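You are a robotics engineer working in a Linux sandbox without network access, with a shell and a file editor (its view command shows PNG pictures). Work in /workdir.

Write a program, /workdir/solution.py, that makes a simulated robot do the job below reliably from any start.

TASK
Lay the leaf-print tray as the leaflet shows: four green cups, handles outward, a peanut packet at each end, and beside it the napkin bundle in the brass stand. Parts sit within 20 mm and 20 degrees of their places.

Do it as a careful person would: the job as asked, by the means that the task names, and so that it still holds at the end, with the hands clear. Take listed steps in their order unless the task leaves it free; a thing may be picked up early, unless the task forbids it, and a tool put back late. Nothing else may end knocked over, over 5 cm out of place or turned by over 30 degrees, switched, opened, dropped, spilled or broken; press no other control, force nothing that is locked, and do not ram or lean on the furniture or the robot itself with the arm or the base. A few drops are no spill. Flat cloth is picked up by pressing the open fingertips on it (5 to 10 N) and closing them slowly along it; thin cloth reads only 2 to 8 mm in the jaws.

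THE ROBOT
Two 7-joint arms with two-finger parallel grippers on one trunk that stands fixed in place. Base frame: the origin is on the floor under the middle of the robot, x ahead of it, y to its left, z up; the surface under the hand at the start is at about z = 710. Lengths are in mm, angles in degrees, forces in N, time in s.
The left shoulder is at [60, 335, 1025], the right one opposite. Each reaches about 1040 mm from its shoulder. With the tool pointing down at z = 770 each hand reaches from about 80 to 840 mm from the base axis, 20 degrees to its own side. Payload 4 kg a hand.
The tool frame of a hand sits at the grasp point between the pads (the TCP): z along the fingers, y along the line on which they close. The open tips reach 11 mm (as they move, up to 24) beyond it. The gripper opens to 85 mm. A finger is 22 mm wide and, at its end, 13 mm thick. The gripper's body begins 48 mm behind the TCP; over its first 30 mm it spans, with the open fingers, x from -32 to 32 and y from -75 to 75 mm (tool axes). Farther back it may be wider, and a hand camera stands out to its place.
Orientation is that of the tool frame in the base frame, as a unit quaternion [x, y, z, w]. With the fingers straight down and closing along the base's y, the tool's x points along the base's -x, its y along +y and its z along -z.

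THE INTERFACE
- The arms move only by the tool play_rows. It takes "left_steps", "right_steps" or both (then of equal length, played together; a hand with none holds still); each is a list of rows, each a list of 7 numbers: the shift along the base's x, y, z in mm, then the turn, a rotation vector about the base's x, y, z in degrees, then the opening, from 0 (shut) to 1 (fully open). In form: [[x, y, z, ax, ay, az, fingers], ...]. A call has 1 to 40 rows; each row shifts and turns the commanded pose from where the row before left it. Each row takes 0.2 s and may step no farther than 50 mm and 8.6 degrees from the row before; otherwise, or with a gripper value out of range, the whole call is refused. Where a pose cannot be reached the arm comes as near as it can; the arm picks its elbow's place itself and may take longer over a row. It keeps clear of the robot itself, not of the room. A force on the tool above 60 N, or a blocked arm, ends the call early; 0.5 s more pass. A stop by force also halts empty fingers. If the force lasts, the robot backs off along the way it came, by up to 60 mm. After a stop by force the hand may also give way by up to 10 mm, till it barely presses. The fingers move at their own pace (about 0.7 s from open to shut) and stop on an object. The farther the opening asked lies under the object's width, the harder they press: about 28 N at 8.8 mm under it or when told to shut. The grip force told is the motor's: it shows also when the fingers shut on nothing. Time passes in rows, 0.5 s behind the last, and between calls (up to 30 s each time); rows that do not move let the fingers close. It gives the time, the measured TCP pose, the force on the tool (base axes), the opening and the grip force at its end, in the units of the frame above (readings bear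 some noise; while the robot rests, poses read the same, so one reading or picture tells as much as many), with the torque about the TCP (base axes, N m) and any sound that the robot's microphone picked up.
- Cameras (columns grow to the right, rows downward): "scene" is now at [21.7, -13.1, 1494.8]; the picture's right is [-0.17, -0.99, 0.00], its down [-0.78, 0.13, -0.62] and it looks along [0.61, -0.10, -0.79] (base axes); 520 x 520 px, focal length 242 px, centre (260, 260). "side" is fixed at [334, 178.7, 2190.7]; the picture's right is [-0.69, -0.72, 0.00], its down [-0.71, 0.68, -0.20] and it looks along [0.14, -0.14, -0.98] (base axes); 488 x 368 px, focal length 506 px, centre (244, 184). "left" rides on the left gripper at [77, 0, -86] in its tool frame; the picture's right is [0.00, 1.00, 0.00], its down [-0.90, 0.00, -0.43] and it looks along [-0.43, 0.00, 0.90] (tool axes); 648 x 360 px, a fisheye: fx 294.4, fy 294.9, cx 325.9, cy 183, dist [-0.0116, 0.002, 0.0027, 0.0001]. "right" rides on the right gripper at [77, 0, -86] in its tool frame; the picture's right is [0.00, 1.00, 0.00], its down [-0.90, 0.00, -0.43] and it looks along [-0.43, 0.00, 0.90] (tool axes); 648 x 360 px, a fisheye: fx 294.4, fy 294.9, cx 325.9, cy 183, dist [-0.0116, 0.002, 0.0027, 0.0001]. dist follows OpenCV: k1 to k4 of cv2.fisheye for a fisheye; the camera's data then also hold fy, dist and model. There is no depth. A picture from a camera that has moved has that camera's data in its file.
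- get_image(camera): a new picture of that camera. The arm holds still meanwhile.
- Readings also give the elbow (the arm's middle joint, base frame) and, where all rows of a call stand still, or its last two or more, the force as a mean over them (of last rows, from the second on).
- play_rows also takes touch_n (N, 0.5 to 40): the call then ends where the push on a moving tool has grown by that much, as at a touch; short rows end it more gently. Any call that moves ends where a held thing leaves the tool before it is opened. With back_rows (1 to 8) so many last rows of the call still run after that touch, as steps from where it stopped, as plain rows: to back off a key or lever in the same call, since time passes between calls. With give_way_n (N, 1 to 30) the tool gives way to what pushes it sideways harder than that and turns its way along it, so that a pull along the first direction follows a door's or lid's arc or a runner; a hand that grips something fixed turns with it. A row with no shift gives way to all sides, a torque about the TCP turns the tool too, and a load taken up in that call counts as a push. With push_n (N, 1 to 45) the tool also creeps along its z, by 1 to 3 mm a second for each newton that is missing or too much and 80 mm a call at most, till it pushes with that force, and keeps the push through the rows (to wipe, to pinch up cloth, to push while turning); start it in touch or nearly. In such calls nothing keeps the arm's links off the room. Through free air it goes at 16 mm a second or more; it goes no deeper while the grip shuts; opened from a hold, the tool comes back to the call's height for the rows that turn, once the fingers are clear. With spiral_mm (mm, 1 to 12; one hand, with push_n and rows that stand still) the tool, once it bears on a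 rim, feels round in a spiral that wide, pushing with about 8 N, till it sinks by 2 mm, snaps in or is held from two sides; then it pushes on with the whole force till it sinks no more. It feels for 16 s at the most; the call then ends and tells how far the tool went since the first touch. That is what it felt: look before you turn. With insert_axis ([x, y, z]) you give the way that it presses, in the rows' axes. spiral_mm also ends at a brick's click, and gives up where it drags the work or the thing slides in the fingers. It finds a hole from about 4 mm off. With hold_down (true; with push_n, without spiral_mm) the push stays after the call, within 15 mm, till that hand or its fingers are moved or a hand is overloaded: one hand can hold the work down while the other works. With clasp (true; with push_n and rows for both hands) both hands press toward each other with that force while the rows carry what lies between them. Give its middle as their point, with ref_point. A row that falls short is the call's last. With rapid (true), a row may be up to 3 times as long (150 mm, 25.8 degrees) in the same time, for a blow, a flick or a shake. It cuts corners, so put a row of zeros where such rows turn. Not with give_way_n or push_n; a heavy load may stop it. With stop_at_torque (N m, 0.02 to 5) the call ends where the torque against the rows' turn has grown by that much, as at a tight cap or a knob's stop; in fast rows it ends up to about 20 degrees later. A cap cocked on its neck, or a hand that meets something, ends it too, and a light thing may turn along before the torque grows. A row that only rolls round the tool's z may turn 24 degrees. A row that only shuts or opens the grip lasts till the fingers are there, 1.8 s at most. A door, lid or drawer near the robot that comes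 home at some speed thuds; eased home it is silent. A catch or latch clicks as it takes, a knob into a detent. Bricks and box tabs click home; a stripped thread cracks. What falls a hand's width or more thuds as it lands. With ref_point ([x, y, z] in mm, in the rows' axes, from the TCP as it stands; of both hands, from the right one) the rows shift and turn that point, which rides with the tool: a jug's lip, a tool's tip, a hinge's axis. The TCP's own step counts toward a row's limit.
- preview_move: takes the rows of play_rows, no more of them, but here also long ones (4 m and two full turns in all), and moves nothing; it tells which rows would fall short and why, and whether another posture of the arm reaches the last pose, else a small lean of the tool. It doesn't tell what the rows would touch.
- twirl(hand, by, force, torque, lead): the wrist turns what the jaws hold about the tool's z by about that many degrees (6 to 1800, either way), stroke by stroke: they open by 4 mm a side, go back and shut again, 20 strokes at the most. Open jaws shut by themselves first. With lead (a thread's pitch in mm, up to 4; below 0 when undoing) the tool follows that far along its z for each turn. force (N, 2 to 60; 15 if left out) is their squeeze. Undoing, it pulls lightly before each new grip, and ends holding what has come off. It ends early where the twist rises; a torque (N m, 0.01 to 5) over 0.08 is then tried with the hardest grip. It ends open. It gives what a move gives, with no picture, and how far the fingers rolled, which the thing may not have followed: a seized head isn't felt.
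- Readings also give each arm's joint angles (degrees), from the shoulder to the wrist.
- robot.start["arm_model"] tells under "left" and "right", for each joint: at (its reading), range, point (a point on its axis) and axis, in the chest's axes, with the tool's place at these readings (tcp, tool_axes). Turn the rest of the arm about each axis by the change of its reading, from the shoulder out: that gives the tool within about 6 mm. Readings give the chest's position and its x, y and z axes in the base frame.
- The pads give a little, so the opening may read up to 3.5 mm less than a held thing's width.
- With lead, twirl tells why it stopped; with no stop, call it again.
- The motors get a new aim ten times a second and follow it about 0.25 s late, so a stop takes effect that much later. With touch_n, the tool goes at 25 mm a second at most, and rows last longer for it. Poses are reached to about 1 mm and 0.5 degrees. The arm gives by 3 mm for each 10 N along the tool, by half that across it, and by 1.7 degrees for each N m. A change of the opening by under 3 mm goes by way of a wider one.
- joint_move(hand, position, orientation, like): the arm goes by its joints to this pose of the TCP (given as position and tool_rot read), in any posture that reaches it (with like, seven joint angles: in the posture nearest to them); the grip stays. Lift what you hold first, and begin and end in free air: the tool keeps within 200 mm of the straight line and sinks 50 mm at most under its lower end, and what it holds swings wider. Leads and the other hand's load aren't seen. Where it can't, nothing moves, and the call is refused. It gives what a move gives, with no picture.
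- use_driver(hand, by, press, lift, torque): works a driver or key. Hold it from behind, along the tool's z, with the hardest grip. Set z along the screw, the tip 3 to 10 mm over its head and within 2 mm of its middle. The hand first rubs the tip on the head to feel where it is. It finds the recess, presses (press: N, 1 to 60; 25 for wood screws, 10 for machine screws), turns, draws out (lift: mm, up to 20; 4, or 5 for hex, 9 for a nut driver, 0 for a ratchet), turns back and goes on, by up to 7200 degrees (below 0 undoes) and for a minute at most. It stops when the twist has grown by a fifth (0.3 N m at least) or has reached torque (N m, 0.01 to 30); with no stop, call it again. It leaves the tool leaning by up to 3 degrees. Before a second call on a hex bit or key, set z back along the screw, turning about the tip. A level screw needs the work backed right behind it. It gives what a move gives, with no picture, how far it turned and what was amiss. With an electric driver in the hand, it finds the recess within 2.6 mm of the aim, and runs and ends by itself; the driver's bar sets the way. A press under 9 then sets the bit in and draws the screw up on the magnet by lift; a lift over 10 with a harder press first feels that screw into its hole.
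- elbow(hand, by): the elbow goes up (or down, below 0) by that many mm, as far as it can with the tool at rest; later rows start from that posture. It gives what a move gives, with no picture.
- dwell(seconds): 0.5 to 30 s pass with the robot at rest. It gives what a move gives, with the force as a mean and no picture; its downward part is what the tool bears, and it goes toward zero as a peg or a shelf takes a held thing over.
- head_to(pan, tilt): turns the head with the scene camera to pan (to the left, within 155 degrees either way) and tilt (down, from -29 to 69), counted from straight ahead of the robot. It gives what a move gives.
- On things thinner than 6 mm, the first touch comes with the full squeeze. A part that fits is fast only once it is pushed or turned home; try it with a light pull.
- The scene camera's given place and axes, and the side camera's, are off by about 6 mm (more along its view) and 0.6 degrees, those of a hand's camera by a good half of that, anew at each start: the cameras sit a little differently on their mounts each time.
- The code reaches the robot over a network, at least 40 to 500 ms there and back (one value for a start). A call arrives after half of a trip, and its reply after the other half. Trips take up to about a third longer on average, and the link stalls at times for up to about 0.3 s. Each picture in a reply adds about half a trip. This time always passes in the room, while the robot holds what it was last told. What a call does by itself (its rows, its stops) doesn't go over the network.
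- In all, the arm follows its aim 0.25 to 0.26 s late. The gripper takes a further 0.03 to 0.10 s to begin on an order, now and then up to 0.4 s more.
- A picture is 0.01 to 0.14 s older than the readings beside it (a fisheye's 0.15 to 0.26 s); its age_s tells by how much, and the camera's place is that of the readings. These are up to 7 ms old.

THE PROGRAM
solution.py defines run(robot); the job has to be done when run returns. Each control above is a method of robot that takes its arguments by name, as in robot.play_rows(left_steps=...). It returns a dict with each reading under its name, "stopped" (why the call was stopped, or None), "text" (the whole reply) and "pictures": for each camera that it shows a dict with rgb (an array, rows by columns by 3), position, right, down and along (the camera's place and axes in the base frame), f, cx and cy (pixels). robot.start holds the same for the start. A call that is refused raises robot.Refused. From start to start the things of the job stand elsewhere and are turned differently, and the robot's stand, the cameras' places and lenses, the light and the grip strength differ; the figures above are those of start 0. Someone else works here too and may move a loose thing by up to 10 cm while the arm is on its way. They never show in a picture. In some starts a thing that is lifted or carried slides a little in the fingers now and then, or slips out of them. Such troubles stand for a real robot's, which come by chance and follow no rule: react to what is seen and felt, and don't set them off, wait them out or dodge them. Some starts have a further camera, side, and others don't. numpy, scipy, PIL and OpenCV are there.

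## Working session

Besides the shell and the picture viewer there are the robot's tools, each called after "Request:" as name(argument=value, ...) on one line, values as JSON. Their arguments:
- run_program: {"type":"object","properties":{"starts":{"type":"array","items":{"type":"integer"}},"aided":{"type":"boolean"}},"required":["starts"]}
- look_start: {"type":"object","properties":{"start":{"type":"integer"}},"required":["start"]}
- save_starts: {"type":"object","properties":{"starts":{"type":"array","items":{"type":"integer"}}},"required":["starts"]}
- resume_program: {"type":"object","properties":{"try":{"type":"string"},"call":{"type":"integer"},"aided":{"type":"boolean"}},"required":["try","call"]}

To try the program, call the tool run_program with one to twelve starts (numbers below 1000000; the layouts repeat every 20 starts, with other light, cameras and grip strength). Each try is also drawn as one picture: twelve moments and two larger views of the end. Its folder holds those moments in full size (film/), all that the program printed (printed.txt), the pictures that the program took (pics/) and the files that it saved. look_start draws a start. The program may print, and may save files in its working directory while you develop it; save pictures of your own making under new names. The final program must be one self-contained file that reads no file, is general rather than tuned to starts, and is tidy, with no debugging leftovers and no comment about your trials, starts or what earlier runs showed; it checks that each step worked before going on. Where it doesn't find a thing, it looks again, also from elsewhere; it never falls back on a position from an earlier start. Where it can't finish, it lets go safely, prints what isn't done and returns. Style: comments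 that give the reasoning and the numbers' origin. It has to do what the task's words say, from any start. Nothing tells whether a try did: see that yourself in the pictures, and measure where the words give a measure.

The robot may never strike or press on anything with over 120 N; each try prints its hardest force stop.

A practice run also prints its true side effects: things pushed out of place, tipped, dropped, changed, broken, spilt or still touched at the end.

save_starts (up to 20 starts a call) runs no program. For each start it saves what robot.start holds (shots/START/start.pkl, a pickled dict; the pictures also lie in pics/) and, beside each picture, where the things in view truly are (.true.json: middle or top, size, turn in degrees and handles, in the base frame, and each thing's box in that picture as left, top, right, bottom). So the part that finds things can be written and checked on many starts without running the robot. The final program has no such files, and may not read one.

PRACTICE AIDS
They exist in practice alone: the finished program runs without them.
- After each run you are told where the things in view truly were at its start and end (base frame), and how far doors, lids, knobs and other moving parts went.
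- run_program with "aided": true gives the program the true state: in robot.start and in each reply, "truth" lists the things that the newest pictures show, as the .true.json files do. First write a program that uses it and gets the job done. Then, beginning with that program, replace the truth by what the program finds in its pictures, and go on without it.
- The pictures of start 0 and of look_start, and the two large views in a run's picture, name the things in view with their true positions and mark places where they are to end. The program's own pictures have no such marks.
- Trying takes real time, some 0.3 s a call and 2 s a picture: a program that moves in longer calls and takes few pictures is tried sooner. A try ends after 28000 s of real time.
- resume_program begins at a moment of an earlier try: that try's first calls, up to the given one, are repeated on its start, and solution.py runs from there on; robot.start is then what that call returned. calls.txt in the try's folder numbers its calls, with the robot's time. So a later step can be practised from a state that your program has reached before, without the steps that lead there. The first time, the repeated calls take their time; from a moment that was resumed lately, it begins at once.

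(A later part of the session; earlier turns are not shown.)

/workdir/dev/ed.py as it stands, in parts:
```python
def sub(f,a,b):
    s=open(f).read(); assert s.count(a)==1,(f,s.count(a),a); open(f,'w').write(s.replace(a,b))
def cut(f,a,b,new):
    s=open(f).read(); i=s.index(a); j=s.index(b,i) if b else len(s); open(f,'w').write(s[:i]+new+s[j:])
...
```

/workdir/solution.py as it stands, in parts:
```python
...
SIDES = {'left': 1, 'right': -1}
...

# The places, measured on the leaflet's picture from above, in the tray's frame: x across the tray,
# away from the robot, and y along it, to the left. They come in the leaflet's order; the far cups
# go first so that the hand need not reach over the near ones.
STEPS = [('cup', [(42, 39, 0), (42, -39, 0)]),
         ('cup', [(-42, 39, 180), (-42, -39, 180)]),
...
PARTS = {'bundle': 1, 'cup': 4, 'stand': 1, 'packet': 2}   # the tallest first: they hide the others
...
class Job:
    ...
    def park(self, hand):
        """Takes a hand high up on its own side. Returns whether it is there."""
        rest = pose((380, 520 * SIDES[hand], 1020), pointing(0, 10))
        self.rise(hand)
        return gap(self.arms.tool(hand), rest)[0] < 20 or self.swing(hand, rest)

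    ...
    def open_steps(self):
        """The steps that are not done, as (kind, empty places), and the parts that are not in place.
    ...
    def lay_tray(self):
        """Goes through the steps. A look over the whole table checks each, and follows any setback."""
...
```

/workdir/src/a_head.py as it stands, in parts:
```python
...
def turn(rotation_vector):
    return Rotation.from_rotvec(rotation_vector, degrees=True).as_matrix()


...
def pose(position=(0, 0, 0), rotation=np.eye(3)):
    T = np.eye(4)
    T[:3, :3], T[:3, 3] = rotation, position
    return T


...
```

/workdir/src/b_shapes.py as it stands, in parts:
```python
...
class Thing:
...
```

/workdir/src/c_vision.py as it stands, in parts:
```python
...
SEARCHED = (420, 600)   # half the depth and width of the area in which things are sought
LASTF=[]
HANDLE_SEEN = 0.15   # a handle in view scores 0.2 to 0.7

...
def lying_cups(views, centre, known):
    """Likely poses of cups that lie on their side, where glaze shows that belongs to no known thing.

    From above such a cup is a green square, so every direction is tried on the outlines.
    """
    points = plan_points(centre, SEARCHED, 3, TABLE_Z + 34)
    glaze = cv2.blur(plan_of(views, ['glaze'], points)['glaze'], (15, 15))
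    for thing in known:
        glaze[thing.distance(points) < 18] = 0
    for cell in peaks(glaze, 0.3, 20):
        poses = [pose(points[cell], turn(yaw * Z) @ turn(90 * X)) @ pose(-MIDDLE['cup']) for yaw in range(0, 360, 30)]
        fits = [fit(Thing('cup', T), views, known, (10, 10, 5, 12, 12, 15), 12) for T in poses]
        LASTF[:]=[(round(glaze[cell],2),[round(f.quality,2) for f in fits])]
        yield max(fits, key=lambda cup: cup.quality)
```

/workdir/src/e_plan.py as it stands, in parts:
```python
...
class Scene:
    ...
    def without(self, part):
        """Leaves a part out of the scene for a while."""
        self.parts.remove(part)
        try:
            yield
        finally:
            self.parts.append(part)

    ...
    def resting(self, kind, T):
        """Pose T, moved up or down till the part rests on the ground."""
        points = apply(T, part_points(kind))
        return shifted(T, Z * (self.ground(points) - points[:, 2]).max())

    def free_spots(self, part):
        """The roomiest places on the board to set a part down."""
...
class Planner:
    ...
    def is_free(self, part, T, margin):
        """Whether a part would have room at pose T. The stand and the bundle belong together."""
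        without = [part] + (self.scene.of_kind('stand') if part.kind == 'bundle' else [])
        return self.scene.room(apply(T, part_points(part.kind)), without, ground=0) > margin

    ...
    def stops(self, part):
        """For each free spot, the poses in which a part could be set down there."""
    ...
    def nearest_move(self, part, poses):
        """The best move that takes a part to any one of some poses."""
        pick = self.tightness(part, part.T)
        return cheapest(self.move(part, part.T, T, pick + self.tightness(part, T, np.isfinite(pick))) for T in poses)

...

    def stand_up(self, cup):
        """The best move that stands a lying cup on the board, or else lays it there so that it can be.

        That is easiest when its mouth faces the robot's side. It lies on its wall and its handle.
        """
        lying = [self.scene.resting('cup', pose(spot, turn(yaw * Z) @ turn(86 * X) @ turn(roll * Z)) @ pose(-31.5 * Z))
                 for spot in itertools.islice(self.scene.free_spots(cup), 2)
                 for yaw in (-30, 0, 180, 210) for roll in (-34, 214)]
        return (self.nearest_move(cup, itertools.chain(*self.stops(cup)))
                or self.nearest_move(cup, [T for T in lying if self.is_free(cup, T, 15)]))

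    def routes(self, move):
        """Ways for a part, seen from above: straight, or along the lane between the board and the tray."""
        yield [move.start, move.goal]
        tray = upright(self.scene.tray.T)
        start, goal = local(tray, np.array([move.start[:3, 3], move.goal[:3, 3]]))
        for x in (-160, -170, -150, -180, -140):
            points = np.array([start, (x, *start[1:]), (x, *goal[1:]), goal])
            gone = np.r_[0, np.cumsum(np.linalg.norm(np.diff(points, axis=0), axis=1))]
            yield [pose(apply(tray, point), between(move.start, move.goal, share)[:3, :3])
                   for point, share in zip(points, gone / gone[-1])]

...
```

```bash
cd /workdir && cat src/f_job.py
```

```text
# ----------------------------------------------------------------------------------------------
# The job
# ----------------------------------------------------------------------------------------------

PARTS = {'bundle': 1, 'cup': 4, 'stand': 1, 'packet': 2}   # the tallest first: they hide the others
MOST_MOVES = 36            # the job takes 8 to 12; past this, trying again does not help
HOVER_Z = TABLE_Z + 150    # at this height the open fingers are over everything

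# Looks at the table, in the tray's frame: the point looked at, the camera's offset from it and the
# hand's bearing. The first four differ widely in bearing, which the calibration needs; the others
# cover the strip between the tray and the robot.
TRAY_LOOKS = [((0, 20), (-40, 20, 370), 15), ((0, -180), (-120, -60, 370), 10),
              ((0, 0), (-150, -60, 350), 80), ((-30, 0), (-140, 0, 350), -55)]
BOARD_LOOKS = [((-290, 240), (-60, -30, 400), 15), ((-300, 30), (-60, -40, 400), 10),
               ((-300, -170), (-60, 0, 400), 0)]
# Where something is missing, the same is seen from other sides and the area is widened.
OTHER_LOOKS = [((-280, 330), (-20, 20, 380), 45), ((-330, 100), (40, 0, 380), 50),
               ((-330, -250), (40, 0, 380), -30), ((-100, -300), (-60, -60, 380), -10),
               ((0, 60), (-40, 0, 370), 30)]


class Setback(Exception):
    """Something is not as expected. The program then looks again and goes on from what it sees."""


def viewpoint(hand, point, offset, bearing):
    """A tool pose in reach from which the camera, about at point + offset, looks at the point."""
    tools, costs = [], []
    for shift in grid(range(-120, 121, 40), (-80, 0, 80), (-30, 0, 30)):
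        for change in range(-45, 46, 15):
            ahead = -(offset + shift) @ turn((bearing + change) * Z)
            # The point goes 10 degrees above the picture's middle, away from the fingers.
            axes = pointing(bearing + change, math.degrees(math.atan2(ahead[0], -ahead[2])) + CAMERA_LEAN - 10)
            tools.append(pose(point + offset + shift - axes @ CAMERA, axes))
            costs.append(np.linalg.norm(shift) / 60 + abs(change) / 20)
    tools = np.array(tools)
    return tools[np.argmin(costs + strain(hand, tools[:, None])[0] + 99 * (tools[:, 2, 3] < SAFE_Z + 30))]


def hovering(tool):
    return at_height(tool, max(HOVER_Z, tool[2, 3] + 60))


def updated(known, seen):
    """The pose to go on with. Pictures err by up to 2.5 mm; the hand sets parts down more exactly."""
    return known if max(gap(known, seen)) < 3 else seen


def miss(kind, T, place):
    """How far a pose is from a place, in mm or degrees, whichever is more."""
    yaw = wrap(yaw_of(T) - yaw_of(place))
    if kind != 'cup':   # the other parts are the same either way round
        yaw = wrap(2 * yaw) / 2
    return max(np.linalg.norm(apply(T, MIDDLE[kind]) - apply(place, MIDDLE[kind])), abs(yaw), tilt_of(T))


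class Job:
    def __init__(self, robot):
        self.robot, self.arms, self.scene = robot, Arms(robot), Scene()
        self.planner = Planner(self.scene, {'right': 0, 'left': 1})
        self.white, self.mount_error = {}, {}   # for each hand's camera
        self.moves_made = []                    # the kind of part in each

    # -- Getting about ---------------------------------------------------------------------------

    def rise(self, hand):
        tool = self.arms.tool(hand)
        if tool[2, 3] < SAFE_Z - 10:
            self.arms.go(hand, at_height(tool, SAFE_Z))

    def park(self, hand):
        """Takes a hand high up on its own side. Returns whether it is there."""
        rest = pose((380, 520 * SIDES[hand], 1020), pointing(0, 10))
        self.rise(hand)
        return gap(self.arms.tool(hand), rest)[0] < 20 or self.swing(hand, rest)

    def swing(self, hand, target, posture=None):
        """A joint move; where the arm finds no way, it goes by way of an easy pose high before it."""
        if self.arms.swing(hand, target, posture):
            return True
        return (self.arms.swing(hand, pose((560, 250 * SIDES[hand], 1020), pointing(0, 15)))
                and self.arms.swing(hand, target, posture))

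    def travel(self, hand, target, posture=None):
        """Takes an empty hand to a pose above everything, with the other hand out of its way."""
        self.park('left' if hand == 'right' else 'right')
        self.rise(hand)
        return self.swing(hand, target, posture)

    # -- Looking ---------------------------------------------------------------------------------

    def picture(self, hand):
        picture = self.robot.get_image(camera=hand)['pictures'][hand]
        if hand not in self.white:
            self.white[hand] = white_of(picture['rgb'])
        return View(picture, self.white[hand], self.mount_error.get(hand, np.zeros(6)),
                    self.arms.tool(hand), self.arms.width(hand))

    def look(self, hand, frame, looks):
        views = []
        for point, offset, bearing in looks:
            target = viewpoint(hand, apply(frame, (*point, 0)), frame[:3, :3] @ offset, bearing + yaw_of(frame))
            self.travel(hand, target)
            self.arms.set_fingers(hand, FULL_OPENING)   # the arm also settles meanwhile
            views.append(self.picture(hand))
        return views

    def find_tray(self):
        """Looks over the table for the tray: straight ahead, then to either side."""
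        for y in (-100, 150, -350):
            views = self.look('right', pose((750, y, TABLE_Z)), [((0, 0), (-170, -30, 440), 10)])
            for guess in itertools.islice(guesses('tray', views, (750, y)), 3):
                tray = refine(guess, views, ())
                if tray.quality > SEEN:
                    return tray
            self.white.clear()   # the placemat may not have been in that picture
        return None

    def look_at_tray(self, hand):
        """Takes the looks at the tray. The first time, they also calibrate that hand's camera."""
        if hand in self.mount_error:
            return self.look(hand, upright(self.scene.tray.T), TRAY_LOOKS[:2])
        side = -SIDES[hand]
        views = self.look(hand, upright(self.scene.tray.T),
                          [((x, y * side), (dx, dy * side, dz), bearing * side)
                           for (x, y), (dx, dy, dz), bearing in TRAY_LOOKS])
        error = calibrate(views, self.scene.tray)
        if error is not None:
            self.mount_error[hand] = error
        return views

    def search(self, kind, count, views, others):
        """The things of one kind in a set of views: first where they were, then by their colours."""
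        def tries():
            centre = apply(self.scene.tray.T, (-170, 0, 0))[:2]
            yield from (thing for thing in self.scene.things if thing.kind == kind and not fallen(thing.T))
            yield from itertools.islice(guesses(kind, views, centre), 2 * count + 2)
            if kind == 'cup' and len(found) < count:
                yield from itertools.islice(lying_cups(views, centre, others + found), 3)

        found = []
        for guess in tries():
            thing, least = refine(guess, views, others), SEEN
            if guess in self.scene.parts and gap(thing.T, guess.T)[0] < 6:
                thing.handle_known, least = guess.handle_known, STILL_SEEN
                thing.T = updated(guess.T, thing.T)
            rivals = [other for other in found if other.distance(thing.middle) < 8 or kind in FLAT]
            if thing.quality > max([least] + [rival.quality + 0.03 for rival in rivals]):
                found = [other for other in found if other not in rivals] + [thing]
            if sum(thing.quality > SEEN + 0.05 for thing in found) >= count:
                break
        return sorted(found, key=lambda thing: -thing.quality)[:count]

    def recognise(self, views):
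        """Finds the parts, the tray and the board in a set of views. Returns whether all are there."""
        scene, parts, complete = self.scene, [], True
        for kind, count in PARTS.items():
            parts += self.search(kind, count, views, parts)
        for kind in FLAT:
            found = self.search(kind, 1, views, parts)
            setattr(scene, kind, found[0] if found else getattr(scene, kind))
            complete &= bool(found)
        scene.parts = parts
        for part in parts if scene.board else ():
            if part.kind == 'cup':
                find_handle(part, views, parts)
                complete &= part.handle_known
            resting = scene.resting(part.kind, part.T)
            if part.kind != 'bundle' and gap(resting, part.T)[0] < 4 and tilt_of(part.T) < 1:
                part.T = resting
        return complete and len(parts) == sum(PARTS.values())

    def survey(self, thorough):
        """Looks at the whole table anew, and from more sides if told to or if something is missing."""
        tray = upright(self.scene.tray.T)
        views = self.look_at_tray('right') + self.look('right', tray, BOARD_LOOKS)
        looks = list(OTHER_LOOKS) if not self.recognise(views) or thorough else []
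        for part in self.scene.parts:
            if fallen(part.T):   # a lying cup's two ends look alike from above
                looks += [(local(tray, part.middle)[:2], turn(bearing * Z) @ (-240, 0, 360), bearing)
                          for bearing in (-70, 0, 70)]
        if looks:
            self.recognise(views + self.look('right', tray, looks))

    def check_surroundings(self, view, place, part):
        """Makes sure that the other things near a place are where they were, as far as a view shows them."""
        for thing in self.scene.things:
            near = np.linalg.norm(thing.middle[:2] - place[:2, 3]) < 170 and thing is not part
            if near and match(thing, view, view.clear_for(thing, self.scene.parts))[0] > 0.45:
                seen = fit(thing, [view], self.scene.parts, (2, 2, 0.2, 0.2, 0.2, 2), 4)
                if seen.quality < SEEN / 2 or gap(seen.T, thing.T)[0] > 7:
                    raise Setback(f'the {thing.kind} is not where it was')

    def locate(self, part, view, doubt):
        """Corrects where a resting part is, from a close view."""
        seen = fit(part, [view], self.scene.parts, (doubt, doubt, 0.2, 0.3, 0.3, doubt), 2 * doubt)
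        if seen.quality < STILL_SEEN:
            raise Setback(f'the {part.kind} is not where it should be')
        part.T = updated(part.T, seen.T)
        if part.kind == 'cup':
            find_handle(part, [view], self.scene.parts)

    # -- Handling --------------------------------------------------------------------------------

    def roomy_opening(self, part, tool, openings):
        """The widest of the openings that costs the hand no room that it needs."""
        rooms = [self.scene.hand_room(part, tool[None], opening)[0] for opening in openings]
        return max(opening for opening, room in zip(openings, rooms) if room > min(rooms[0] - 0.5, 8))

    def holds(self, move):
        return self.arms.holding and abs(self.arms.width(move.hand) - GRIP_WIDTH[move.part.kind]) < 7

    def check_grip(self, move):
        if not self.holds(move):
            move.part.handle_known = False
            raise Setback(f'no hold of the {move.part.kind}')

    def descend(self, hand, target, into_slot, near_enough):
        """Feels its way down to a pose. Returns that pose, or None if something is in the way.

        What goes into the stand's slot has only 2 to 3 mm a side. If it comes down on a plate
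        instead, it is tried again a little to either side.
        """
        arms = self.arms
        for aside in (0, 2.5, -2.5, 5, -5) if into_slot else (0,):
            aim = target @ pose(aside * Y)
            if aside:
                arms.go(hand, shifted(arms.tool(hand), 5 * Z), at_height(aim, arms.tool(hand)[2, 3] + 5), step=5)
            stopped = arms.feel(hand, aim, 3, 4)
            if not stopped or 'left the tool' in stopped or gap(arms.tool(hand), aim)[0] < near_enough:
                return aim
        return None

    def pick(self, move):
        arms, hand, part = self.arms, move.hand, move.part
        tool = move.start @ move.grasp
        if not (self.travel(hand, at_height(tool, SAFE_Z), move.posture)
                and arms.can_follow(hand, [tool, *self.planner.carry(move), move.goal @ move.grasp])):
            raise Setback('the arm cannot follow the plan')
        arms.opening[hand] = FULL_OPENING
        arms.go(hand, hovering(tool))
        view = self.picture(hand)
        self.locate(part, view, 3)
        self.check_surroundings(view, part.T, part)
        if max(gap(part.T, move.start)) > 9:
            raise Setback(f'the {part.kind} has moved')
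        move.start = part.T
        tool = move.start @ move.grasp
        # The fingers slide down along the part's sides, also where it leans.
        up = unit(Z - tool[2, 1] * tool[:3, 1])
        arms.opening[hand] = self.roomy_opening(part, tool, OPENINGS[part.kind])
        arms.go(hand, shifted(tool, 45 * up))
        if self.descend(hand, tool, part.kind == 'stand', 3) is None:
            raise Setback(f'the hand met something on its way to the {part.kind}')
        # The fingers press hardest from 9 mm under a part's width.
        arms.set_fingers(hand, GRIP_WIDTH[part.kind] - 14)
        arms.holding = True
        self.check_grip(move)

    def move_load(self, move, target, step):
        stopped = self.arms.go(move.hand, target, step=step)
        self.check_grip(move)
        if stopped or max(gap(self.arms.tool(move.hand), target)) > 5:
            raise Setback(f'the {move.part.kind} was stopped on its way')
        move.trail.append(target)
        move.part.T = target @ np.linalg.inv(move.grasp)

    def carry(self, move):
        """Lifts the part and takes it over its goal.

        From there the part hides the goal, so the hand halts 90 mm short of it for a look.
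        """
        *way, over = self.planner.carry(move)
        self.move_load(move, way[0], 15)
        for target in way[1:] + [between(over, way[-1], 90 / max(gap(over, way[-1])[0], 90))]:
            self.move_load(move, target, 30)
        view = self.picture(move.hand)
        self.check_surroundings(view, move.goal, move.part)
        for stand in self.scene.of_kind('stand'):
            if move.part.kind == 'bundle' and gap(stand.T, move.goal)[0] < 10:
                self.locate(stand, view, 3)
                move.goal = min((T for T, _ in goals_for(self.scene, 'bundle', None)),
                                key=lambda T: gap(T, move.goal)[1])
        self.move_load(move, at_height(move.goal @ move.grasp, over[2, 3]), 20)

    def lower(self, move):
        """Lowers the part onto its goal by touch. Returns whether it got there.

        It may have slid in the fingers and so land early. But if the bundle stops 26 mm over the
        board, that may be the top of a rail.
        """
        arms, hand, kind = self.arms, move.hand, move.part.kind
        in_rails = kind == 'bundle' and self.scene.board.distance(move.goal[:3, 3] + 5 * Z) < 0
        early = SLIDE if in_rails else SLIDE + 10
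        near = self.descend(hand, shifted(move.goal @ move.grasp, 7 * Z), kind == 'bundle', early - 7)
        if near is not None and not arms.readings['stopped']:
            # The last stretch goes at 6 mm/s: the arm stops 0.25 s late and gives 3 mm for each 10 N.
            tipped = kind == 'packet' and tilt_of(move.goal) > 5
            arms.feel(hand, shifted(near, (-7 if tipped else -15) * Z), 2.5, 1.2)
        return near is not None

    def let_go(self, move):
        arms, hand, part = self.arms, move.hand, move.part
        stays = part.kind == 'bundle' or fallen(move.goal)
        part.T = move.goal if stays else self.scene.resting(part.kind, upright(move.goal))
        arms.set_fingers(hand, self.roomy_opening(part, arms.tool(hand), OPENINGS[part.kind][:4]))
        arms.holding = False
        arms.go(hand, hovering(arms.tool(hand)), step=12)
        arms.set_fingers(hand, FULL_OPENING)

    def set_down(self, move):
        part = move.part
        landed = self.lower(move)
        self.check_grip(move)
        if not landed:
            raise Setback(f'the {part.kind} met something above its place')
        self.let_go(move)
        self.locate(part, self.picture(move.hand), 5)

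    def give_up(self, move):
        """Frees the hand. A part that is still held goes back the way it came and is set down there."""
        arms, hand = self.arms, move.hand
        if self.holds(move):
            if move.trail:
                arms.go(hand, at_height(arms.tool(hand), move.trail[0][2, 3]), *move.trail[::-1], step=20)
            move.goal = move.start
            self.lower(move)
            self.let_go(move)
        elif arms.opening[hand] < GRIP_WIDTH[move.part.kind]:
            # Wide open, the fingers could hit a neighbour.
            arms.set_fingers(hand, arms.width(hand) + 7)
        arms.holding = False

    def make(self, move):
        try:
            if move.hand not in self.mount_error:
                self.look_at_tray(move.hand)
            self.pick(move)
            self.carry(move)
            self.set_down(move)
        except Exception:
            self.planner.failed.append(move)
            self.give_up(move)
            raise

    # -- The whole -------------------------------------------------------------------------------

    def open_steps(self):
        """The steps that are not done, and the parts that are not in place.

        Each step comes as its kind, its empty places and the parts that may be moved for it: those
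        that are not in the places of this step or an earlier one.
        20 mm and 20 degrees are allowed. A part that is off by more than 10 is set right, but if
        its kind has been moved very often, 16 will do.
        """
        steps, loose = [], list(self.scene.parts)
        for kind, places in STEPS:
            tolerance = 10 if self.moves_made.count(kind) < 2 * PARTS[kind] + 2 else 16
            empty = []
            for place in places:
                T = place_pose(self.scene, kind, place)
                there = [part for part in loose if part.kind == kind and (
                    self.scene.in_stand(part) if kind == 'bundle' else miss(kind, part.T, T) < tolerance)]
                if there:
                    loose.remove(there[0])
                else:
                    empty.append(place)
            if empty:
                steps.append((kind, empty, list(loose)))
        return steps, loose

    def move_for(self, step, loose):
        """A move that takes a step further: with one of its parts, or with one that is in the way."""
        (kind, places, movable), scene, planner = step, self.scene, self.planner
        parts = [part for part in loose if part.kind == kind]
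        if not parts or kind == 'bundle' and not scene.of_kind('stand'):
            return None
        for bundle in scene.of_kind('bundle'):
            if kind == 'stand' and scene.in_stand(bundle):
                return planner.aside(bundle)
        # The right hand does most, so a left place is best filled before the one to its right.
        goals = [(T, cost + 1.5 * (kind == 'cup' and place != places[0])) for place in places
                 for T, cost in goals_for(scene, kind, place)]

        def attempt():
            lying = [part for part in parts if kind == 'cup' and fallen(part.T)]
            return (cheapest(map(planner.stand_up, lying))
                    or planner.plan([part for part in parts if not fallen(part.T)], goals))

        move = attempt()
        for other in movable:
            spots = [part.middle for part in parts if part is not other] + [T[:3, 3] for T, _ in goals]
            if not move and other.distance(np.array(spots)).min() < 90:
                with scene.without(other):
                    in_the_way = attempt()
                if in_the_way and in_the_way.part is not other:
                    move = planner.aside(other)
        return move

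    def next_move(self, steps, loose):
        for step in steps:
            # As a last resort the hand may brush a neighbour; it goes down by touch anyway.
            for self.planner.least_room in (2, -1):
                move = self.move_for(step, loose)
                if move:
                    return move
        return None

    def do_step(self, skipping):
        """Places the parts of the first kind that is not done; if `skipping`, of the first that can be."""
        steps, loose = self.open_steps()
        kind = steps[0][0]
        while steps and steps[0][0] == kind and len(self.moves_made) < MOST_MOVES:
            move = self.next_move(steps if skipping else steps[:1], loose)
            if not move:
                return
            self.moves_made.append(move.part.kind)
            self.make(move)
            steps, loose = self.open_steps()

    def lay_tray(self):
        """Goes through the steps. A look over the whole table checks each, and follows any setback."""
        self.scene.tray = self.find_tray()
        idle = 0   # rounds in a row in which no move was found
        while self.scene.tray and idle < 3:
            self.survey(thorough=idle > 0)
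            if self.scene.board and not self.open_steps()[0] or len(self.moves_made) >= MOST_MOVES:
                return
            moves_before = len(self.moves_made)
            try:
                if self.scene.board:
                    self.do_step(skipping=idle > 0)
            except Setback as setback:
                print('Looking again:', setback)
            idle = idle + 1 if len(self.moves_made) == moves_before else 0

    def undone(self):
        """What is left to do, in words."""
        if not self.scene.tray or not self.scene.board:
            return [f'everything, as the {"board" if self.scene.tray else "tray"} was not found']
        return [f'{len(places)} {kind}(s) not in place' for kind, places, _ in self.open_steps()[0]]


def run(robot):
    job = Job(robot)
    job.lay_tray()
    for hand in SIDES:
        job.park(hand)
    undone = job.undone()
    print('Not done: ' + '; '.join(undone) if undone else 'The tray is laid.')
```

```bash
cd /workdir && cat dev/wrap.py dev/x4.py dev/t11.py dev/t3.py dev/ed.py dev/lg.sh dev/sb.sh; ls runs | tail -8
```

```text
# ---- development wrapper: logs and records, changes nothing
import pickle, time, traceback
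np.set_printoptions(precision=1, suppress=True, linewidth=200)
NAMES={'green cup':'cup','peanut packet':'packet','brass napkin stand':'stand','napkin bundle':'bundle','leaf-print serving tray':'tray','snack board':'board'}
SHOTS=[]; LOG=open('log.txt','w'); JOB=[]
def log(*a): print(f"[{JOB[0].arms.readings['clock']:.0f} p{len(SHOTS)-1}]",*a,file=LOG,flush=True)
def vs_truth(th, shots):
    c=[t for s in shots for t in (s['truth'] or []) if NAMES.get(t['name'])==th.kind and 'centre' in t]
    if not c: return ''
    bc=apply(th.T,{'cup':(10,0,31.5),'packet':(0,0,9.5),'stand':(0,0,34),'bundle':(0,0,52.5),'tray':(0,0,8.5),'board':(0,0,17)}[th.kind])
    t=min(c,key=lambda t:np.linalg.norm(bc-t['centre']))
    dy=wrap(yaw_of(th.T)-t.get('yaw',0)-(90 if th.kind in('packet','tray','board') else 0))
    if th.kind in('stand','bundle','tray','board'): dy=wrap(2*dy)/2
    return f"err {bc-t['centre']} yaw {dy:.0f} truetilt {t.get('tilt')}"
class Spy:
    def __init__(s, r): s.r=r; s.start=r.start; s.Refused=r.Refused
    def __getattr__(s, n):
        f=getattr(s.r,n)
        def g(**k):
            try: out=f(**k)
            except s.Refused as e: log('REFUSED',n,str(e)[:200]); raise
            if n=='get_image':
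                h=k['camera']; J=JOB[0]; t=J.arms.tool(h)
                SHOTS.append(dict(out['pictures'][h],hand=h,truth=out.get('truth'),tcp=(t[:3,3],t[:3,:3]),width=J.arms.width(h),things=[(x.kind,x.T.copy()) for x in J.scene.things]))
            elif n=='preview_move':
                if 'fall short' in out['text']: log('preview',out['text'][:300])
            elif out.get('stopped'):
                h='left' if 'left_steps' in k or k.get('hand')=='left' else 'right'
                log('   stop',n,out['stopped'].split('; the comm')[0].replace('the force on the tool changed by as much as was asked','touch')[11:110],np.array(out[h+'_position']),np.array(out[h+'_force']))
            if n not in('get_image','preview_move'):
                for l in out['text'].split('\n'):
                    if 'sound' in l or 'heard' in l or 'short' in l: log('   text',l[:200])
            return out
        return g
def after(cls,name,fn):
    old=getattr(cls,name)
    def new(self,*a,**k):
        t0=time.process_time()
        try: out=old(self,*a,**k)
        except Setback as e: log('   failed',name,f'q{LASTQ[0]:.2f}'); raise
        fn(self,out,time.process_time()-t0,*a); return out
    setattr(cls,name,new)
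def _rec(J,out,dt,views):
    log('recognise',out,f'{dt:.0f}s',J.mount_error)
    for t in J.scene.things: log('    ',t,f'q{t.quality:.2f}',vs_truth(t,SHOTS[-len(views):]))
after(Job,'recognise',_rec)
def _mv(J,m,dt,*a):
    if m:
        tool=m.start@m.grasp
        log(f'MOVE {m.part} -> {m.goal[:3,3]} yaw {yaw_of(m.goal):.0f} tip {tilt_of(m.goal):.0f} | {m.hand} pitch {180-tilt_of(tool):.0f} tcp {m.grasp[:3,3]} cost {m.cost:.1f} room {J.scene.hand_room(m.part,np.array([tool,m.goal@m.grasp]))} {dt:.0f}s')
after(Job,'next_move',_mv)
_fit=fit; LASTQ=[0]
def fit(*a,**k):
    r=_fit(*a,**k); LASTQ[0]=r.quality; return r
after(Job,'locate',lambda J,o,dt,p,v,d: log('   close',p,f'q{LASTQ[0]:.2f}',vs_truth(p,SHOTS[-1:])))
after(Job,'pick',lambda J,o,dt,m: log('   grip',J.arms.width(m.hand),np.array(J.arms.readings[m.hand+'_force']),J.arms.readings[m.hand+'_moment']))
after(Job,'lower',lambda J,o,dt,m: log('   lowered',o,round(J.arms.tool(m.hand)[2,3]-(m.goal@m.grasp)[2,3],1)))
def _sur(J,o,dt,v,pl,p):
    if J.arms.holding: log('   held',p,vs_truth(p,SHOTS[-1:]))
after(Job,'check_surroundings',_sur)
_make=Job.make; BAD=[]
def make(J,m):
    if len(BAD)>=MAXBAD or J.arms.readings['clock']>MAXCLOCK: raise RuntimeError('dev stop')
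    try: _make(J,m)
    except Setback as e: BAD.append(1); log('SETBACK',e); raise
Job.make=make
MAXBAD,MAXCLOCK=7,1800
_init=Job.__init__
def init(self,r): _init(self,r); JOB.append(self)
Job.__init__=init
_run=run
def run(robot):
    try: _run(Spy(robot))
    except Exception: print(traceback.format_exc()[-500:] if 'dev stop' not in traceback.format_exc()[-30:] else 'dev stop')
    finally:
        J=JOB[0]
        pickle.dump(dict(shots=SHOTS,white=J.white,mount=J.mount_error),open('rec.pkl','wb'))
        print('clock',J.arms.readings['clock'],'pics',len(SHOTS))

# ---- experiment: lays cups on their sides first, then does the cups' step
MAXBAD=9
_lay=Job.lay_tray
def lay(J):
    J.scene.tray=J.find_tray(); J.survey(False)
    rng=np.random.default_rng(int(J.scene.board.T[0,3]*10))
    for c in J.scene.of_kind('cup')[:2]:
        for _ in range(200):
            p=apply(J.scene.tray.T,(rng.uniform(-330,20),rng.uniform(-250,50),0))
            T=J.scene.resting('cup',pose(p,turn(rng.uniform(-180,180)*Z)@turn(88*X)@turn(rng.choice([-30,210])*Z))@pose(-MIDDLE['cup']))
            if not J.planner.is_free(c,T,20): continue
            m=J.planner.move(c,c.T,T,J.planner.tightness(c,c.T)+J.planner.tightness(c,T))
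            if m and m.hand=='right': break
        _mv(J,m,0)
        try: J.make(m)
        except Setback as e: print('sabotage',e)
    J.scene.parts=[]; log('SABOTAGE DONE')
    del STEPS[2:]
    _lay(J)
Job.lay_tray=lay
exec(open('dev/t3.py').read().split("if __name__")[0])
rng=np.random.default_rng(int(sys.argv[1]))
for st in map(int,sys.argv[2:]):
  for rep in range(3):
    sc=truth_scene(st); P=Planner(sc,{'right':0,'left':1.0}); cups=sc.of_kind('cup'); c=cups[rng.integers(4)]
    home=c.T[:3,3].copy(); 
    while True:
        p=home+(sc.tray.T[:3,3]-home)*rng.uniform(0,.7)+rng.normal(0,30,3); yaw=rng.uniform(-180,180)
        T=pose(p,turn(yaw*Z)@turn(88*X)@turn(rng.choice([-34,214])*Z))@pose(-MIDDLE['cup']); T=sc.resting('cup',T)
        if P.is_free(c,T,2): break
    c.T=T; t0=time.time()
    m=P.stand_up(c)
    s=f'{st} at {T[:3,3]} mouth {math.degrees(math.atan2(T[1,2],T[0,2])):.0f}: '
    if m:
        tool=m.start@m.grasp
        s+=f'{m.hand} tilt {tilt_of(m.goal):.0f} pitch {180-tilt_of(tool):.0f}->{180-tilt_of(m.goal@m.grasp):.0f} roll {tool[2,1]:.2f} cost {m.cost:.1f} goal {m.goal[:2,3]} h {(P.carry(m)[0]@np.linalg.inv(m.grasp))[2,3]-710:.0f}'
    if m and fallen(m.goal): c.T=m.goal; m=P.stand_up(c); s+=f' THEN {m and round(tilt_of(m.goal))}'
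    print(s,f'{time.time()-t0:.0f}s',flush=True)
exec(open('dev/vt.py').read())
import json
def truth_scene(st):
    TT={}
    for f in glob.glob(f'shots/{st}/**/*.true.json',recursive=True):
        d=json.load(open(f))
        for t in (d if isinstance(d,list) else d.get('things',d)):
            if t['name'] in NAMES: TT[(t['name'],tuple(t['centre']))]=t
    sc=Scene()
    for t in TT.values():
        k=NAMES[t['name']]; R=turn((t['yaw']+(90 if k in('packet','tray','board') else 0))*Z)
        off={'cup':(10,0,31.5),'packet':(0,0,9.5),'stand':(0,0,34),'bundle':(0,0,52.5),'tray':(0,0,8.5),'board':(0,0,17)}[k]
        th=Thing(k,pose(np.array(t['centre'])-R@off,R))
        if k=='tray': sc.tray=th
        elif k=='board': sc.board=th
        else: sc.parts.append(th)
    if sc.tray is None:
        bd=sc.board.T[:3,3]; sc.tray=Thing('tray',pose((round((bd[0]+278-12)/50)*50+12, round((bd[1]-52+22)/50)*50-22,711),turn(1.5*Z)))
    for p in sc.parts: p.T=sc.resting(p.kind,p.T)
    return sc
def desc(m):
    tool=m.start@m.grasp; t2=m.goal@m.grasp
    return f"{m.part.kind[:3]}/{m.hand[0]}/p{180-tilt_of(tool):.0f}/x{m.grasp[0,3]:.0f}/c{m.cost:.1f}"
if __name__=='__main__':
  for st in map(int,sys.argv[1:]):
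    sc=truth_scene(st); P=Planner(sc,{'right':0,'left':1.0}); done=[]; out=[]; t0=time.time()
    for kind,places in STEPS:
        places=list(places)
        for _ in range(8):
            if not places: break
            goals=[(g,p) for p in places for g in goals_for(sc,kind,p)]
            m=P.plan([p for p in sc.of_kind(kind) if p not in done],[g for g,_ in goals])
            if m is None: out.append('FAIL-'+kind); break
            t1=time.time(); way=P.carry(m); t1=time.time()-t1; h=(way[0]@np.linalg.inv(m.grasp))[2,3]-710
            r=sc.hand_room(m.part,np.array([m.start@m.grasp,m.goal@m.grasp]))
            hit=[p for g,p in goals if g[0] is m.goal]
            out.append(f'{kind[0]}{h:.0f}'+('L' if len(way)>2 else '')+(f'({t1:.0f}s)' if t1>2 else '')+('' if hit else '*'))
            m.part.T=sc.resting(kind,upright(m.goal))
            if hit: places.remove(hit[0]); done.append(m.part)
    print(st,sc.tray.T[:2,3],len(sc.parts),f'{time.time()-t0:.0f}s',' '.join(out),flush=True)
def sub(f,a,b):
    s=open(f).read(); assert s.count(a)==1,(f,s.count(a),a); open(f,'w').write(s.replace(a,b))
def cut(f,a,b,new):
    s=open(f).read(); i=s.index(a); j=s.index(b,i) if b else len(s); open(f,'w').write(s[:i]+new+s[j:])
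A,B,C,D,E,F=['src/'+n+'.py' for n in 'a_head b_shapes c_vision d_arms e_plan f_job'.split()]; W='dev/wrap.py'
#!/bin/bash
# compact log: moves, setbacks, close looks, and fallen things in surveys
grep -v "lowered True\|touch \[\|  grip \|  held " $1/log.txt | awk '/\]      /{ if ($0 ~ /leaning ([4-9][0-9]|1[0-9][0-9]) / || $0 ~ /truetilt ([4-9][0-9]|1[0-9][0-9])/) print; next} /recognise/{print $1,$2,$3,$4,$5; next} {print}' | sed 's/, turned/ t/; s/, leaning/ l/; s/ tcp \[[^]]*\]//; s/  */ /g' | cut -c1-${W:-170}
#!/bin/bash
# context of each setback
for d in "$@"; do echo "== $d"; grep -v "^\[[0-9]* p[0-9]*\]      " $d/log.txt | awk '/MOVE/{buf=""} {buf=buf"\n"$0} /SETBACK/{print substr(buf,2); buf=""}' | cut -c1-${W:-200}; done
018_start9
019_start108
019_start112
019_start115
020_start102
020_start103
020_start110
020_start116
```

```bash
cd /workdir && cat > /tmp/e1.py <<'EOF'
exec(open('dev/ed.py').read())
sub(C,"LASTF=[]\n","")
sub(C,"        LASTF[:]=[(round(glaze[cell],2),[round(f.quality,2) for f in fits])]\n","")
cut(E,"    def stand_up(self, cup):","    def routes(self, move):",'''    def stand_up(self, cup):
        """The best move that stands a lying cup on the board, or else lays it there so that it can be."""
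        standing = list(itertools.chain(*self.stops(cup)))
        move = self.nearest_move(cup, standing)
        if move:
            return move
        # Lying on its wall and its handle, the cup's axis is 86 degrees off upright and the handle
        # 34 degrees below level. With the axis across the arm, a roll of the wrist stands it up.
        lying = [self.scene.resting('cup', pose(spot, turn(yaw * Z) @ turn(86 * X) @ turn(roll * Z)) @ pose(-31.5 * Z))
                 for spot in itertools.islice(self.scene.free_spots(cup), 3)
                 for yaw in (-60, -30, 0, 180, 210, 240) for roll in (-34, 214)]
        moves = filter(None, (self.nearest_move(cup, [T]) for T in lying if self.is_free(cup, T, 15)))
        for move in sorted(moves, key=lambda move: move.cost):
            with self.scene.without(cup):
                if self.nearest_move(Thing('cup', move.goal), standing):
                    return move
        return None

''')
EOF
python3 /tmp/e1.py; sed -i 's/,LASTF//; s/LASTF//' dev/t10.py; head -12 dev/vt.py; (OMP_NUM_THREADS=1 timeout 560 python3 dev/t11.py 1 0 2 5 7 > /tmp/o1.txt 2>&1 &) ; OMP_NUM_THREADS=1 timeout 560 python3 dev/t11.py 2 3 6 10 16 > /tmp/o2.txt 2>&1; sleep 10; cat /tmp/o1.txt /tmp/o2.txt
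```

```text
import sys, pickle, time, glob; sys.path.insert(0,'dev')
from PIL import Image
from cam import sheet
for f in sorted(glob.glob('src/*.py')): exec(compile(open(f).read(), f, 'exec'))
np.set_printoptions(precision=1,suppress=True,linewidth=200)
NAMES={'green cup':'cup','peanut packet':'packet','brass napkin stand':'stand','napkin bundle':'bundle','leaf-print serving tray':'tray','snack board':'board'}
def mkviews(S, err=np.zeros(6), white=None):
    w = white_of(S[0]['rgb']) if white is None else white
    return [View(c,w,err,pose(*c['tcp']),c['width']) for c in S]
def truths(S):
    out={}
    for c in S:
0 at [ 703.5 -254.4  757.5] mouth -118: right tilt 0 pitch 75->15 roll -0.44 cost 0.6 goal [ 520. -330.] h 75 2s
0 at [ 588.4 -284.5  752.6] mouth -76: right tilt 0 pitch 47->42 roll 0.19 cost 1.9 goal [ 520. -330.] h 75 2s
0 at [ 609.  -186.3  751.5] mouth 10: right tilt 86 pitch 15->14 roll -0.19 cost 2.3 goal [ 430.  -346.4] h 135 THEN 0 6s
2 at [ 709.8 -122.   755.9] mouth 112: left tilt 0 pitch 56->33 roll -0.19 cost 1.5 goal [ 531.8 -212.5] h 115 2s
2 at [ 484.7 -119.7  752.6] mouth 38: right tilt 86 pitch 11->12 roll 0.03 cost 1.0 goal [477.4 -73.1] h 135 THEN 0 5s
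2 at [ 637.8 -167.1  744.6] mouth 20: right tilt 86 pitch 4->6 roll -0.03 cost 1.0 goal [ 528.2 -241.6] h 145 THEN 0 5s
5 at [ 577.2 -315.5  752.3] mouth 49: right tilt 0 pitch 15->77 roll -0.19 cost 2.6 goal [ 609. -142.] h 75 1s
5 at [ 598.7 -158.3  752.6] mouth 113: right tilt 0 pitch 32->58 roll 0.19 cost 1.3 goal [594. -82.] h 75 1s
5 at [ 633.4 -260.8  752.6] mouth 154: right tilt 0 pitch 73->15 roll -0.19 cost 0.9 goal [ 669. -187.] h 75 2s
7 at [ 524.3 -325.5  752.6] mouth -42: right tilt 0 pitch 32->58 roll 0.19 cost 4.2 goal [ 442.6 -273.5] h 125 2s
7 at [ 646.6 -272.3  755.3] mouth -42: right tilt 0 pitch 39->58 roll -0.44 cost 4.0 goal [ 442.6 -273.5] h 135 2s
7 at [ 522.  -345.7  752.6] mouth 178: left tilt 0 pitch 56->33 roll -0.19 cost 1.6 goal [ 427.4 -258.8] h 125 1s
3 at [ 517.9 -287.6  752.6] mouth -68: right tilt 0 pitch 23->68 roll -0.19 cost 2.4 goal [ 480. -330.] h 75 1s
3 at [ 646.3 -199.2  744.6] mouth 78: left tilt 0 pitch 47->42 roll 0.19 cost 2.7 goal [ 570. -270.] h 65 1s
3 at [ 492.9 -233.2  752.6] mouth 36: left tilt 0 pitch 15->77 roll 0.19 cost 5.4 goal [ 495. -225.] h 75 1s
6 at [806.  -94.3 756.4] mouth -57: right tilt 86 pitch 26->26 roll 0.03 cost 1.2 goal [ 576.1 -135.3] h 135 THEN 0 5s
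6 at [ 700.8 -123.2  752.6] mouth -53: right tilt 86 pitch 19->19 roll 0.03 cost 1.0 goal [ 647.1 -195.7] h 75 THEN 0 4s
6 at [ 700.8 -185.5  746.9] mouth -94: right tilt 0 pitch 23->68 roll -0.19 cost 4.7 goal [ 651.  -152.3] h 65 1s
10 at [ 445.3 -103.5  752.6] mouth -109: left tilt 0 pitch 23->68 roll -0.19 cost 2.6 goal [ 446. -199.] h 75 1s
10 at [ 558.2 -317.2  746.6] mouth 92: right tilt 0 pitch 23->68 roll 0.19 cost 2.6 goal [ 536. -259.] h 65 1s
10 at [ 584.4 -144.9  752.6] mouth -167:  1s
16 at [ 771.3 -127.1  760.5] mouth 7:  3s
16 at [ 770.8 -233.7  754.6] mouth 42: right tilt 86 pitch 19->19 roll -0.03 cost 1.6 goal [ 588.  -291.4] h 125 THEN 0 5s
16 at [ 534.4 -290.9  744.6] mouth -178: left tilt 0 pitch 47->42 roll -0.19 cost 1.6 goal [ 588. -260.] h 75 1s
```

```bash
cd /workdir && cat > /tmp/e2.py <<'EOF'
exec(open('dev/ed.py').read())
sub(F,"""            except Setback as setback:
                print('Looking again:', setback)""","""            except (Setback, self.robot.Refused) as setback:
                print('Looking again:', setback)""")
cut(F,"    def undone(self):",None,'''    def undone(self):
        """What is left to do, in words."""
        if not self.scene.tray or not self.scene.board:
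            return [f'everything, as the {"board" if self.scene.tray else "tray"} was not found']
        missing = [kind for kind, places, _ in self.open_steps()[0] for _ in places]
        return [f'{missing.count(kind)} of {count} {kind}(s) not in place'
                for kind, count in PARTS.items() if kind in missing]


def run(robot):
    job = Job(robot)
    try:
        job.lay_tray()
    except Exception as error:   # a part that was in the hand has been set down by now
        print('Stopped by an error:', repr(error))
    for hand in SIDES:
        job.park(hand)
    undone = job.undone()
    print('Not done: ' + '; '.join(undone) if undone else 'The tray is laid.')
''')
sub(E,"""# The places, measured on the leaflet's picture from above, in the tray's frame: x across the tray,
# away from the robot, and y along it, to the left. They come in the leaflet's order; the far cups
# go first so that the hand need not reach over the near ones.
""","""# The places in the tray's frame: x across the tray, away from the robot, and y along it, to the
# left. The leaflet's picture from above has the cups at (39, 39), the packets at 112 and the stand
# at 264; cups and packets go 2 to 3 mm farther out, which leaves the fingers room between them.
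# The steps come in the leaflet's order, the far cups first so that the hand need not reach over the
# near ones.
""")
sub(W,"class Spy:","class DevStop(BaseException): pass\nclass Spy:")
sub(W,"raise RuntimeError('dev stop')","raise DevStop('dev stop')")
sub(W,"    except Exception: print(traceback.format_exc()[-500:] if 'dev stop' not in traceback.format_exc()[-30:] else 'dev stop')","    except DevStop: print('dev stop')\n    except Exception: print(traceback.format_exc()[-500:])")
sub(W,"_run=run","_lt=Job.lay_tray\ndef _lay_tray(J):\n    try: _lt(J)\n    except Exception: print(traceback.format_exc()[-700:]); raise\nJob.lay_tray=_lay_tray\n_run=run")
EOF
python3 /tmp/e2.py; cat src/*.py dev/wrap.py dev/x4.py > solution.py; python3 -c "import ast;ast.parse(open('solution.py').read())"
```

```text
(no output)
```

Request:
run_program(starts=[102,103,110,116], aided=true)

```text
start 102: the program ran to its end; ended at 680 s after 261 calls; force stops 0; side effects: none; picture: runs/021_start102/film.png
truly, at the start (base frame, mm): green cup middle [586.0, -120.0, 750.0], turned -104.0 degrees; green cup middle [633.0, -244.0, 745.0], turned -51.0 degrees; green cup middle [444.0, -80.0, 750.0], turned 48.0 degrees; green cup middle [452.0, -232.0, 750.0], turned 74.0 degrees; peanut packet middle [580.0, 261.0, 724.0], turned -19.0 degrees; peanut packet middle [534.0, 126.0, 728.0], turned -95.0 degrees; brass napkin stand middle [530.0, 56.0, 752.0], turned -3.0 degrees; napkin bundle middle [527.0, -2.0, 770.0], turned -3.0 degrees; snack board middle [527.0, -17.0, 727.0], turned -93.0 degrees; leaflet middle [880.0, 325.0, 830.0], turned -89.0 degrees; placemat middle [808.0, -75.0, 710.0]; leaf-print serving tray middle [812.0, -72.0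, 719.0], turned -88.0 degrees; teaspoon middle [750.0, -425.0, 717.0], turned 5.0 degrees
truly, at the end (base frame, mm): green cup middle [754.0, -34.0, 746.0], turned -177.0 degrees; green cup middle [856.0, -26.0, 746.0], turned 6.0 degrees; green cup middle [758.0, -113.0, 746.0], turned -179.0 degrees; green cup middle [866.0, -101.0, 746.0], turned 5.0 degrees; peanut packet middle [580.0, 261.0, 724.0], turned -19.0 degrees; peanut packet middle [534.0, 126.0, 728.0], turned -95.0 degrees; brass napkin stand middle [530.0, 56.0, 752.0], turned -3.0 degrees; napkin bundle middle [527.0, -2.0, 770.0], turned -3.0 degrees
The tray is laid.
clock 680.3 pics 56

start 103: the program ran to its end; ended at 469 s after 185 calls; force stops 0; side effects: none; picture: runs/021_start103/film.png
truly, at the start (base frame, mm): green cup middle [626.0, -181.0, 750.0], turned 33.0 degrees; green cup middle [573.0, -406.0, 744.0], turned -119.0 degrees; green cup middle [458.0, -222.0, 750.0], turned 178.0 degrees; green cup middle [453.0, -355.0, 750.0], turned -138.0 degrees; peanut packet middle [525.0, 107.0, 728.0], turned -87.0 degrees; peanut packet middle [525.0, 23.0, 728.0], turned -92.0 degrees; brass napkin stand middle [525.0, -47.0, 752.0], turned 0.0 degrees; napkin bundle middle [525.0, -105.0, 770.0], turned 0.0 degrees; snack board middle [525.0, -120.0, 727.0], turned -90.0 degrees
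truly, at the end (base frame, mm): green cup middle [763.0, -212.0, 746.0], turned 178.0 degrees; green cup middle [862.0, -132.0, 746.0], turned 6.0 degrees; green cup middle [761.0, -135.0, 746.0], turned -178.0 degrees; green cup middle [868.0, -210.0, 746.0], turned 1.0 degrees; peanut packet middle [525.0, 107.0, 728.0], turned -87.0 degrees; peanut packet middle [525.0, 23.0, 728.0], turned -92.0 degrees; brass napkin stand middle [525.0, -47.0, 752.0], turned 0.0 degrees; napkin bundle middle [525.0, -105.0, 770.0], turned 0.0 degrees
sabotage no hold of the cup
The tray is laid.
clock 468.5 pics 41

start 110: the program ran to its end; ended at 571 s after 235 calls; force stops 0; side effects: none; picture: runs/021_start110/film.png
truly, at the start (base frame, mm): green cup middle [543.0, -138.0, 750.0], turned -82.0 degrees; green cup middle [550.0, -257.0, 750.0], turned 59.0 degrees; green cup middle [459.0, -149.0, 750.0], turned -95.0 degrees; green cup middle [437.0, -328.0, 747.0], turned 87.0 degrees; peanut packet middle [523.0, 211.0, 728.0], turned -106.0 degrees; peanut packet middle [491.0, 94.0, 728.0], turned -92.0 degrees; brass napkin stand middle [491.0, 24.0, 752.0], turned 0.0 degrees; napkin bundle middle [491.0, -34.0, 770.0], turned 0.0 degrees; snack board middle [491.0, -49.0, 727.0], turned -90.0 degrees; leaf-print serving tray middle [762.0, -122.0, 720.0], turned -88.0 degrees; placemat middle [758.0, -124.0, 710.0]; leaflet middle [849.0, 275.0, 830.0], turned -90.0 degrees
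truly, at the end (base frame, mm): green cup middle [819.0, -157.0, 746.0], turned 2.0 degrees; green cup middle [817.0, -79.0, 746.0], turned 3.0 degrees; green cup middle [712.0, -83.0, 746.0], turned 176.0 degrees; green cup middle [716.0, -160.0, 746.0], turned 179.0 degrees; peanut packet middle [523.0, 211.0, 728.0], turned -106.0 degrees; peanut packet middle [491.0, 94.0, 728.0], turned -92.0 degrees; brass napkin stand middle [491.0, 24.0, 752.0], turned 0.0 degrees; napkin bundle middle [491.0, -34.0, 770.0], turned 0.0 degrees; paper napkin middle [682.0, 652.0, 743.0]; paper napkin middle [677.0, 661.0, 742.0]; paper napkin middle [681.0, 664.0, 743.0]; snack packet middle [711.0, 577.0, 743.0], turned 89.0 degrees; zip bag middle [690.0, 663.0, 739.0]; snack packet middle [711.0, 576.0, 724.0], turned 90.0 degrees
sabotage the cup is not where it should be
Looking again: no hold of the cup
The tray is laid.
clock 571.4 pics 54

start 116: the program ran to its end; ended at 827 s after 323 calls; force stops 0; side effects: none; picture: runs/021_start116/film.png
truly, at the start (base frame, mm): green cup middle [736.0, -200.0, 749.0], turned -137.0 degrees; green cup middle [704.0, -299.0, 750.0], turned 161.0 degrees; green cup middle [518.0, -164.0, 745.0], turned 114.0 degrees; green cup middle [515.0, -341.0, 745.0], turned 104.0 degrees; peanut packet middle [614.0, 172.0, 728.0], turned 91.0 degrees; peanut packet middle [634.0, 63.0, 728.0], turned -92.0 degrees; brass napkin stand middle [634.0, -7.0, 752.0], turned 0.0 degrees; napkin bundle middle [633.0, -65.0, 770.0], turned 0.0 degrees; snack board middle [633.0, -80.0, 727.0], turned -90.0 degrees; teaspoon middle [850.0, -475.0, 717.0], turned 5.0 degrees
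truly, at the end (base frame, mm): green cup middle [866.0, -89.0, 746.0], turned -180.0 degrees; green cup middle [966.0, -160.0, 746.0], turned 4.0 degrees; green cup middle [866.0, -164.0, 746.0], turned -180.0 degrees; green cup middle [965.0, -83.0, 746.0], turned 1.0 degrees; peanut packet middle [614.0, 172.0, 728.0], turned 91.0 degrees; peanut packet middle [634.0, 63.0, 728.0], turned -92.0 degrees; brass napkin stand middle [634.0, -7.0, 752.0], turned 0.0 degrees; napkin bundle middle [633.0, -65.0, 770.0], turned 0.0 degrees
Looking again: no hold of the cup
The tray is laid.
clock 827.1 pics 72
```

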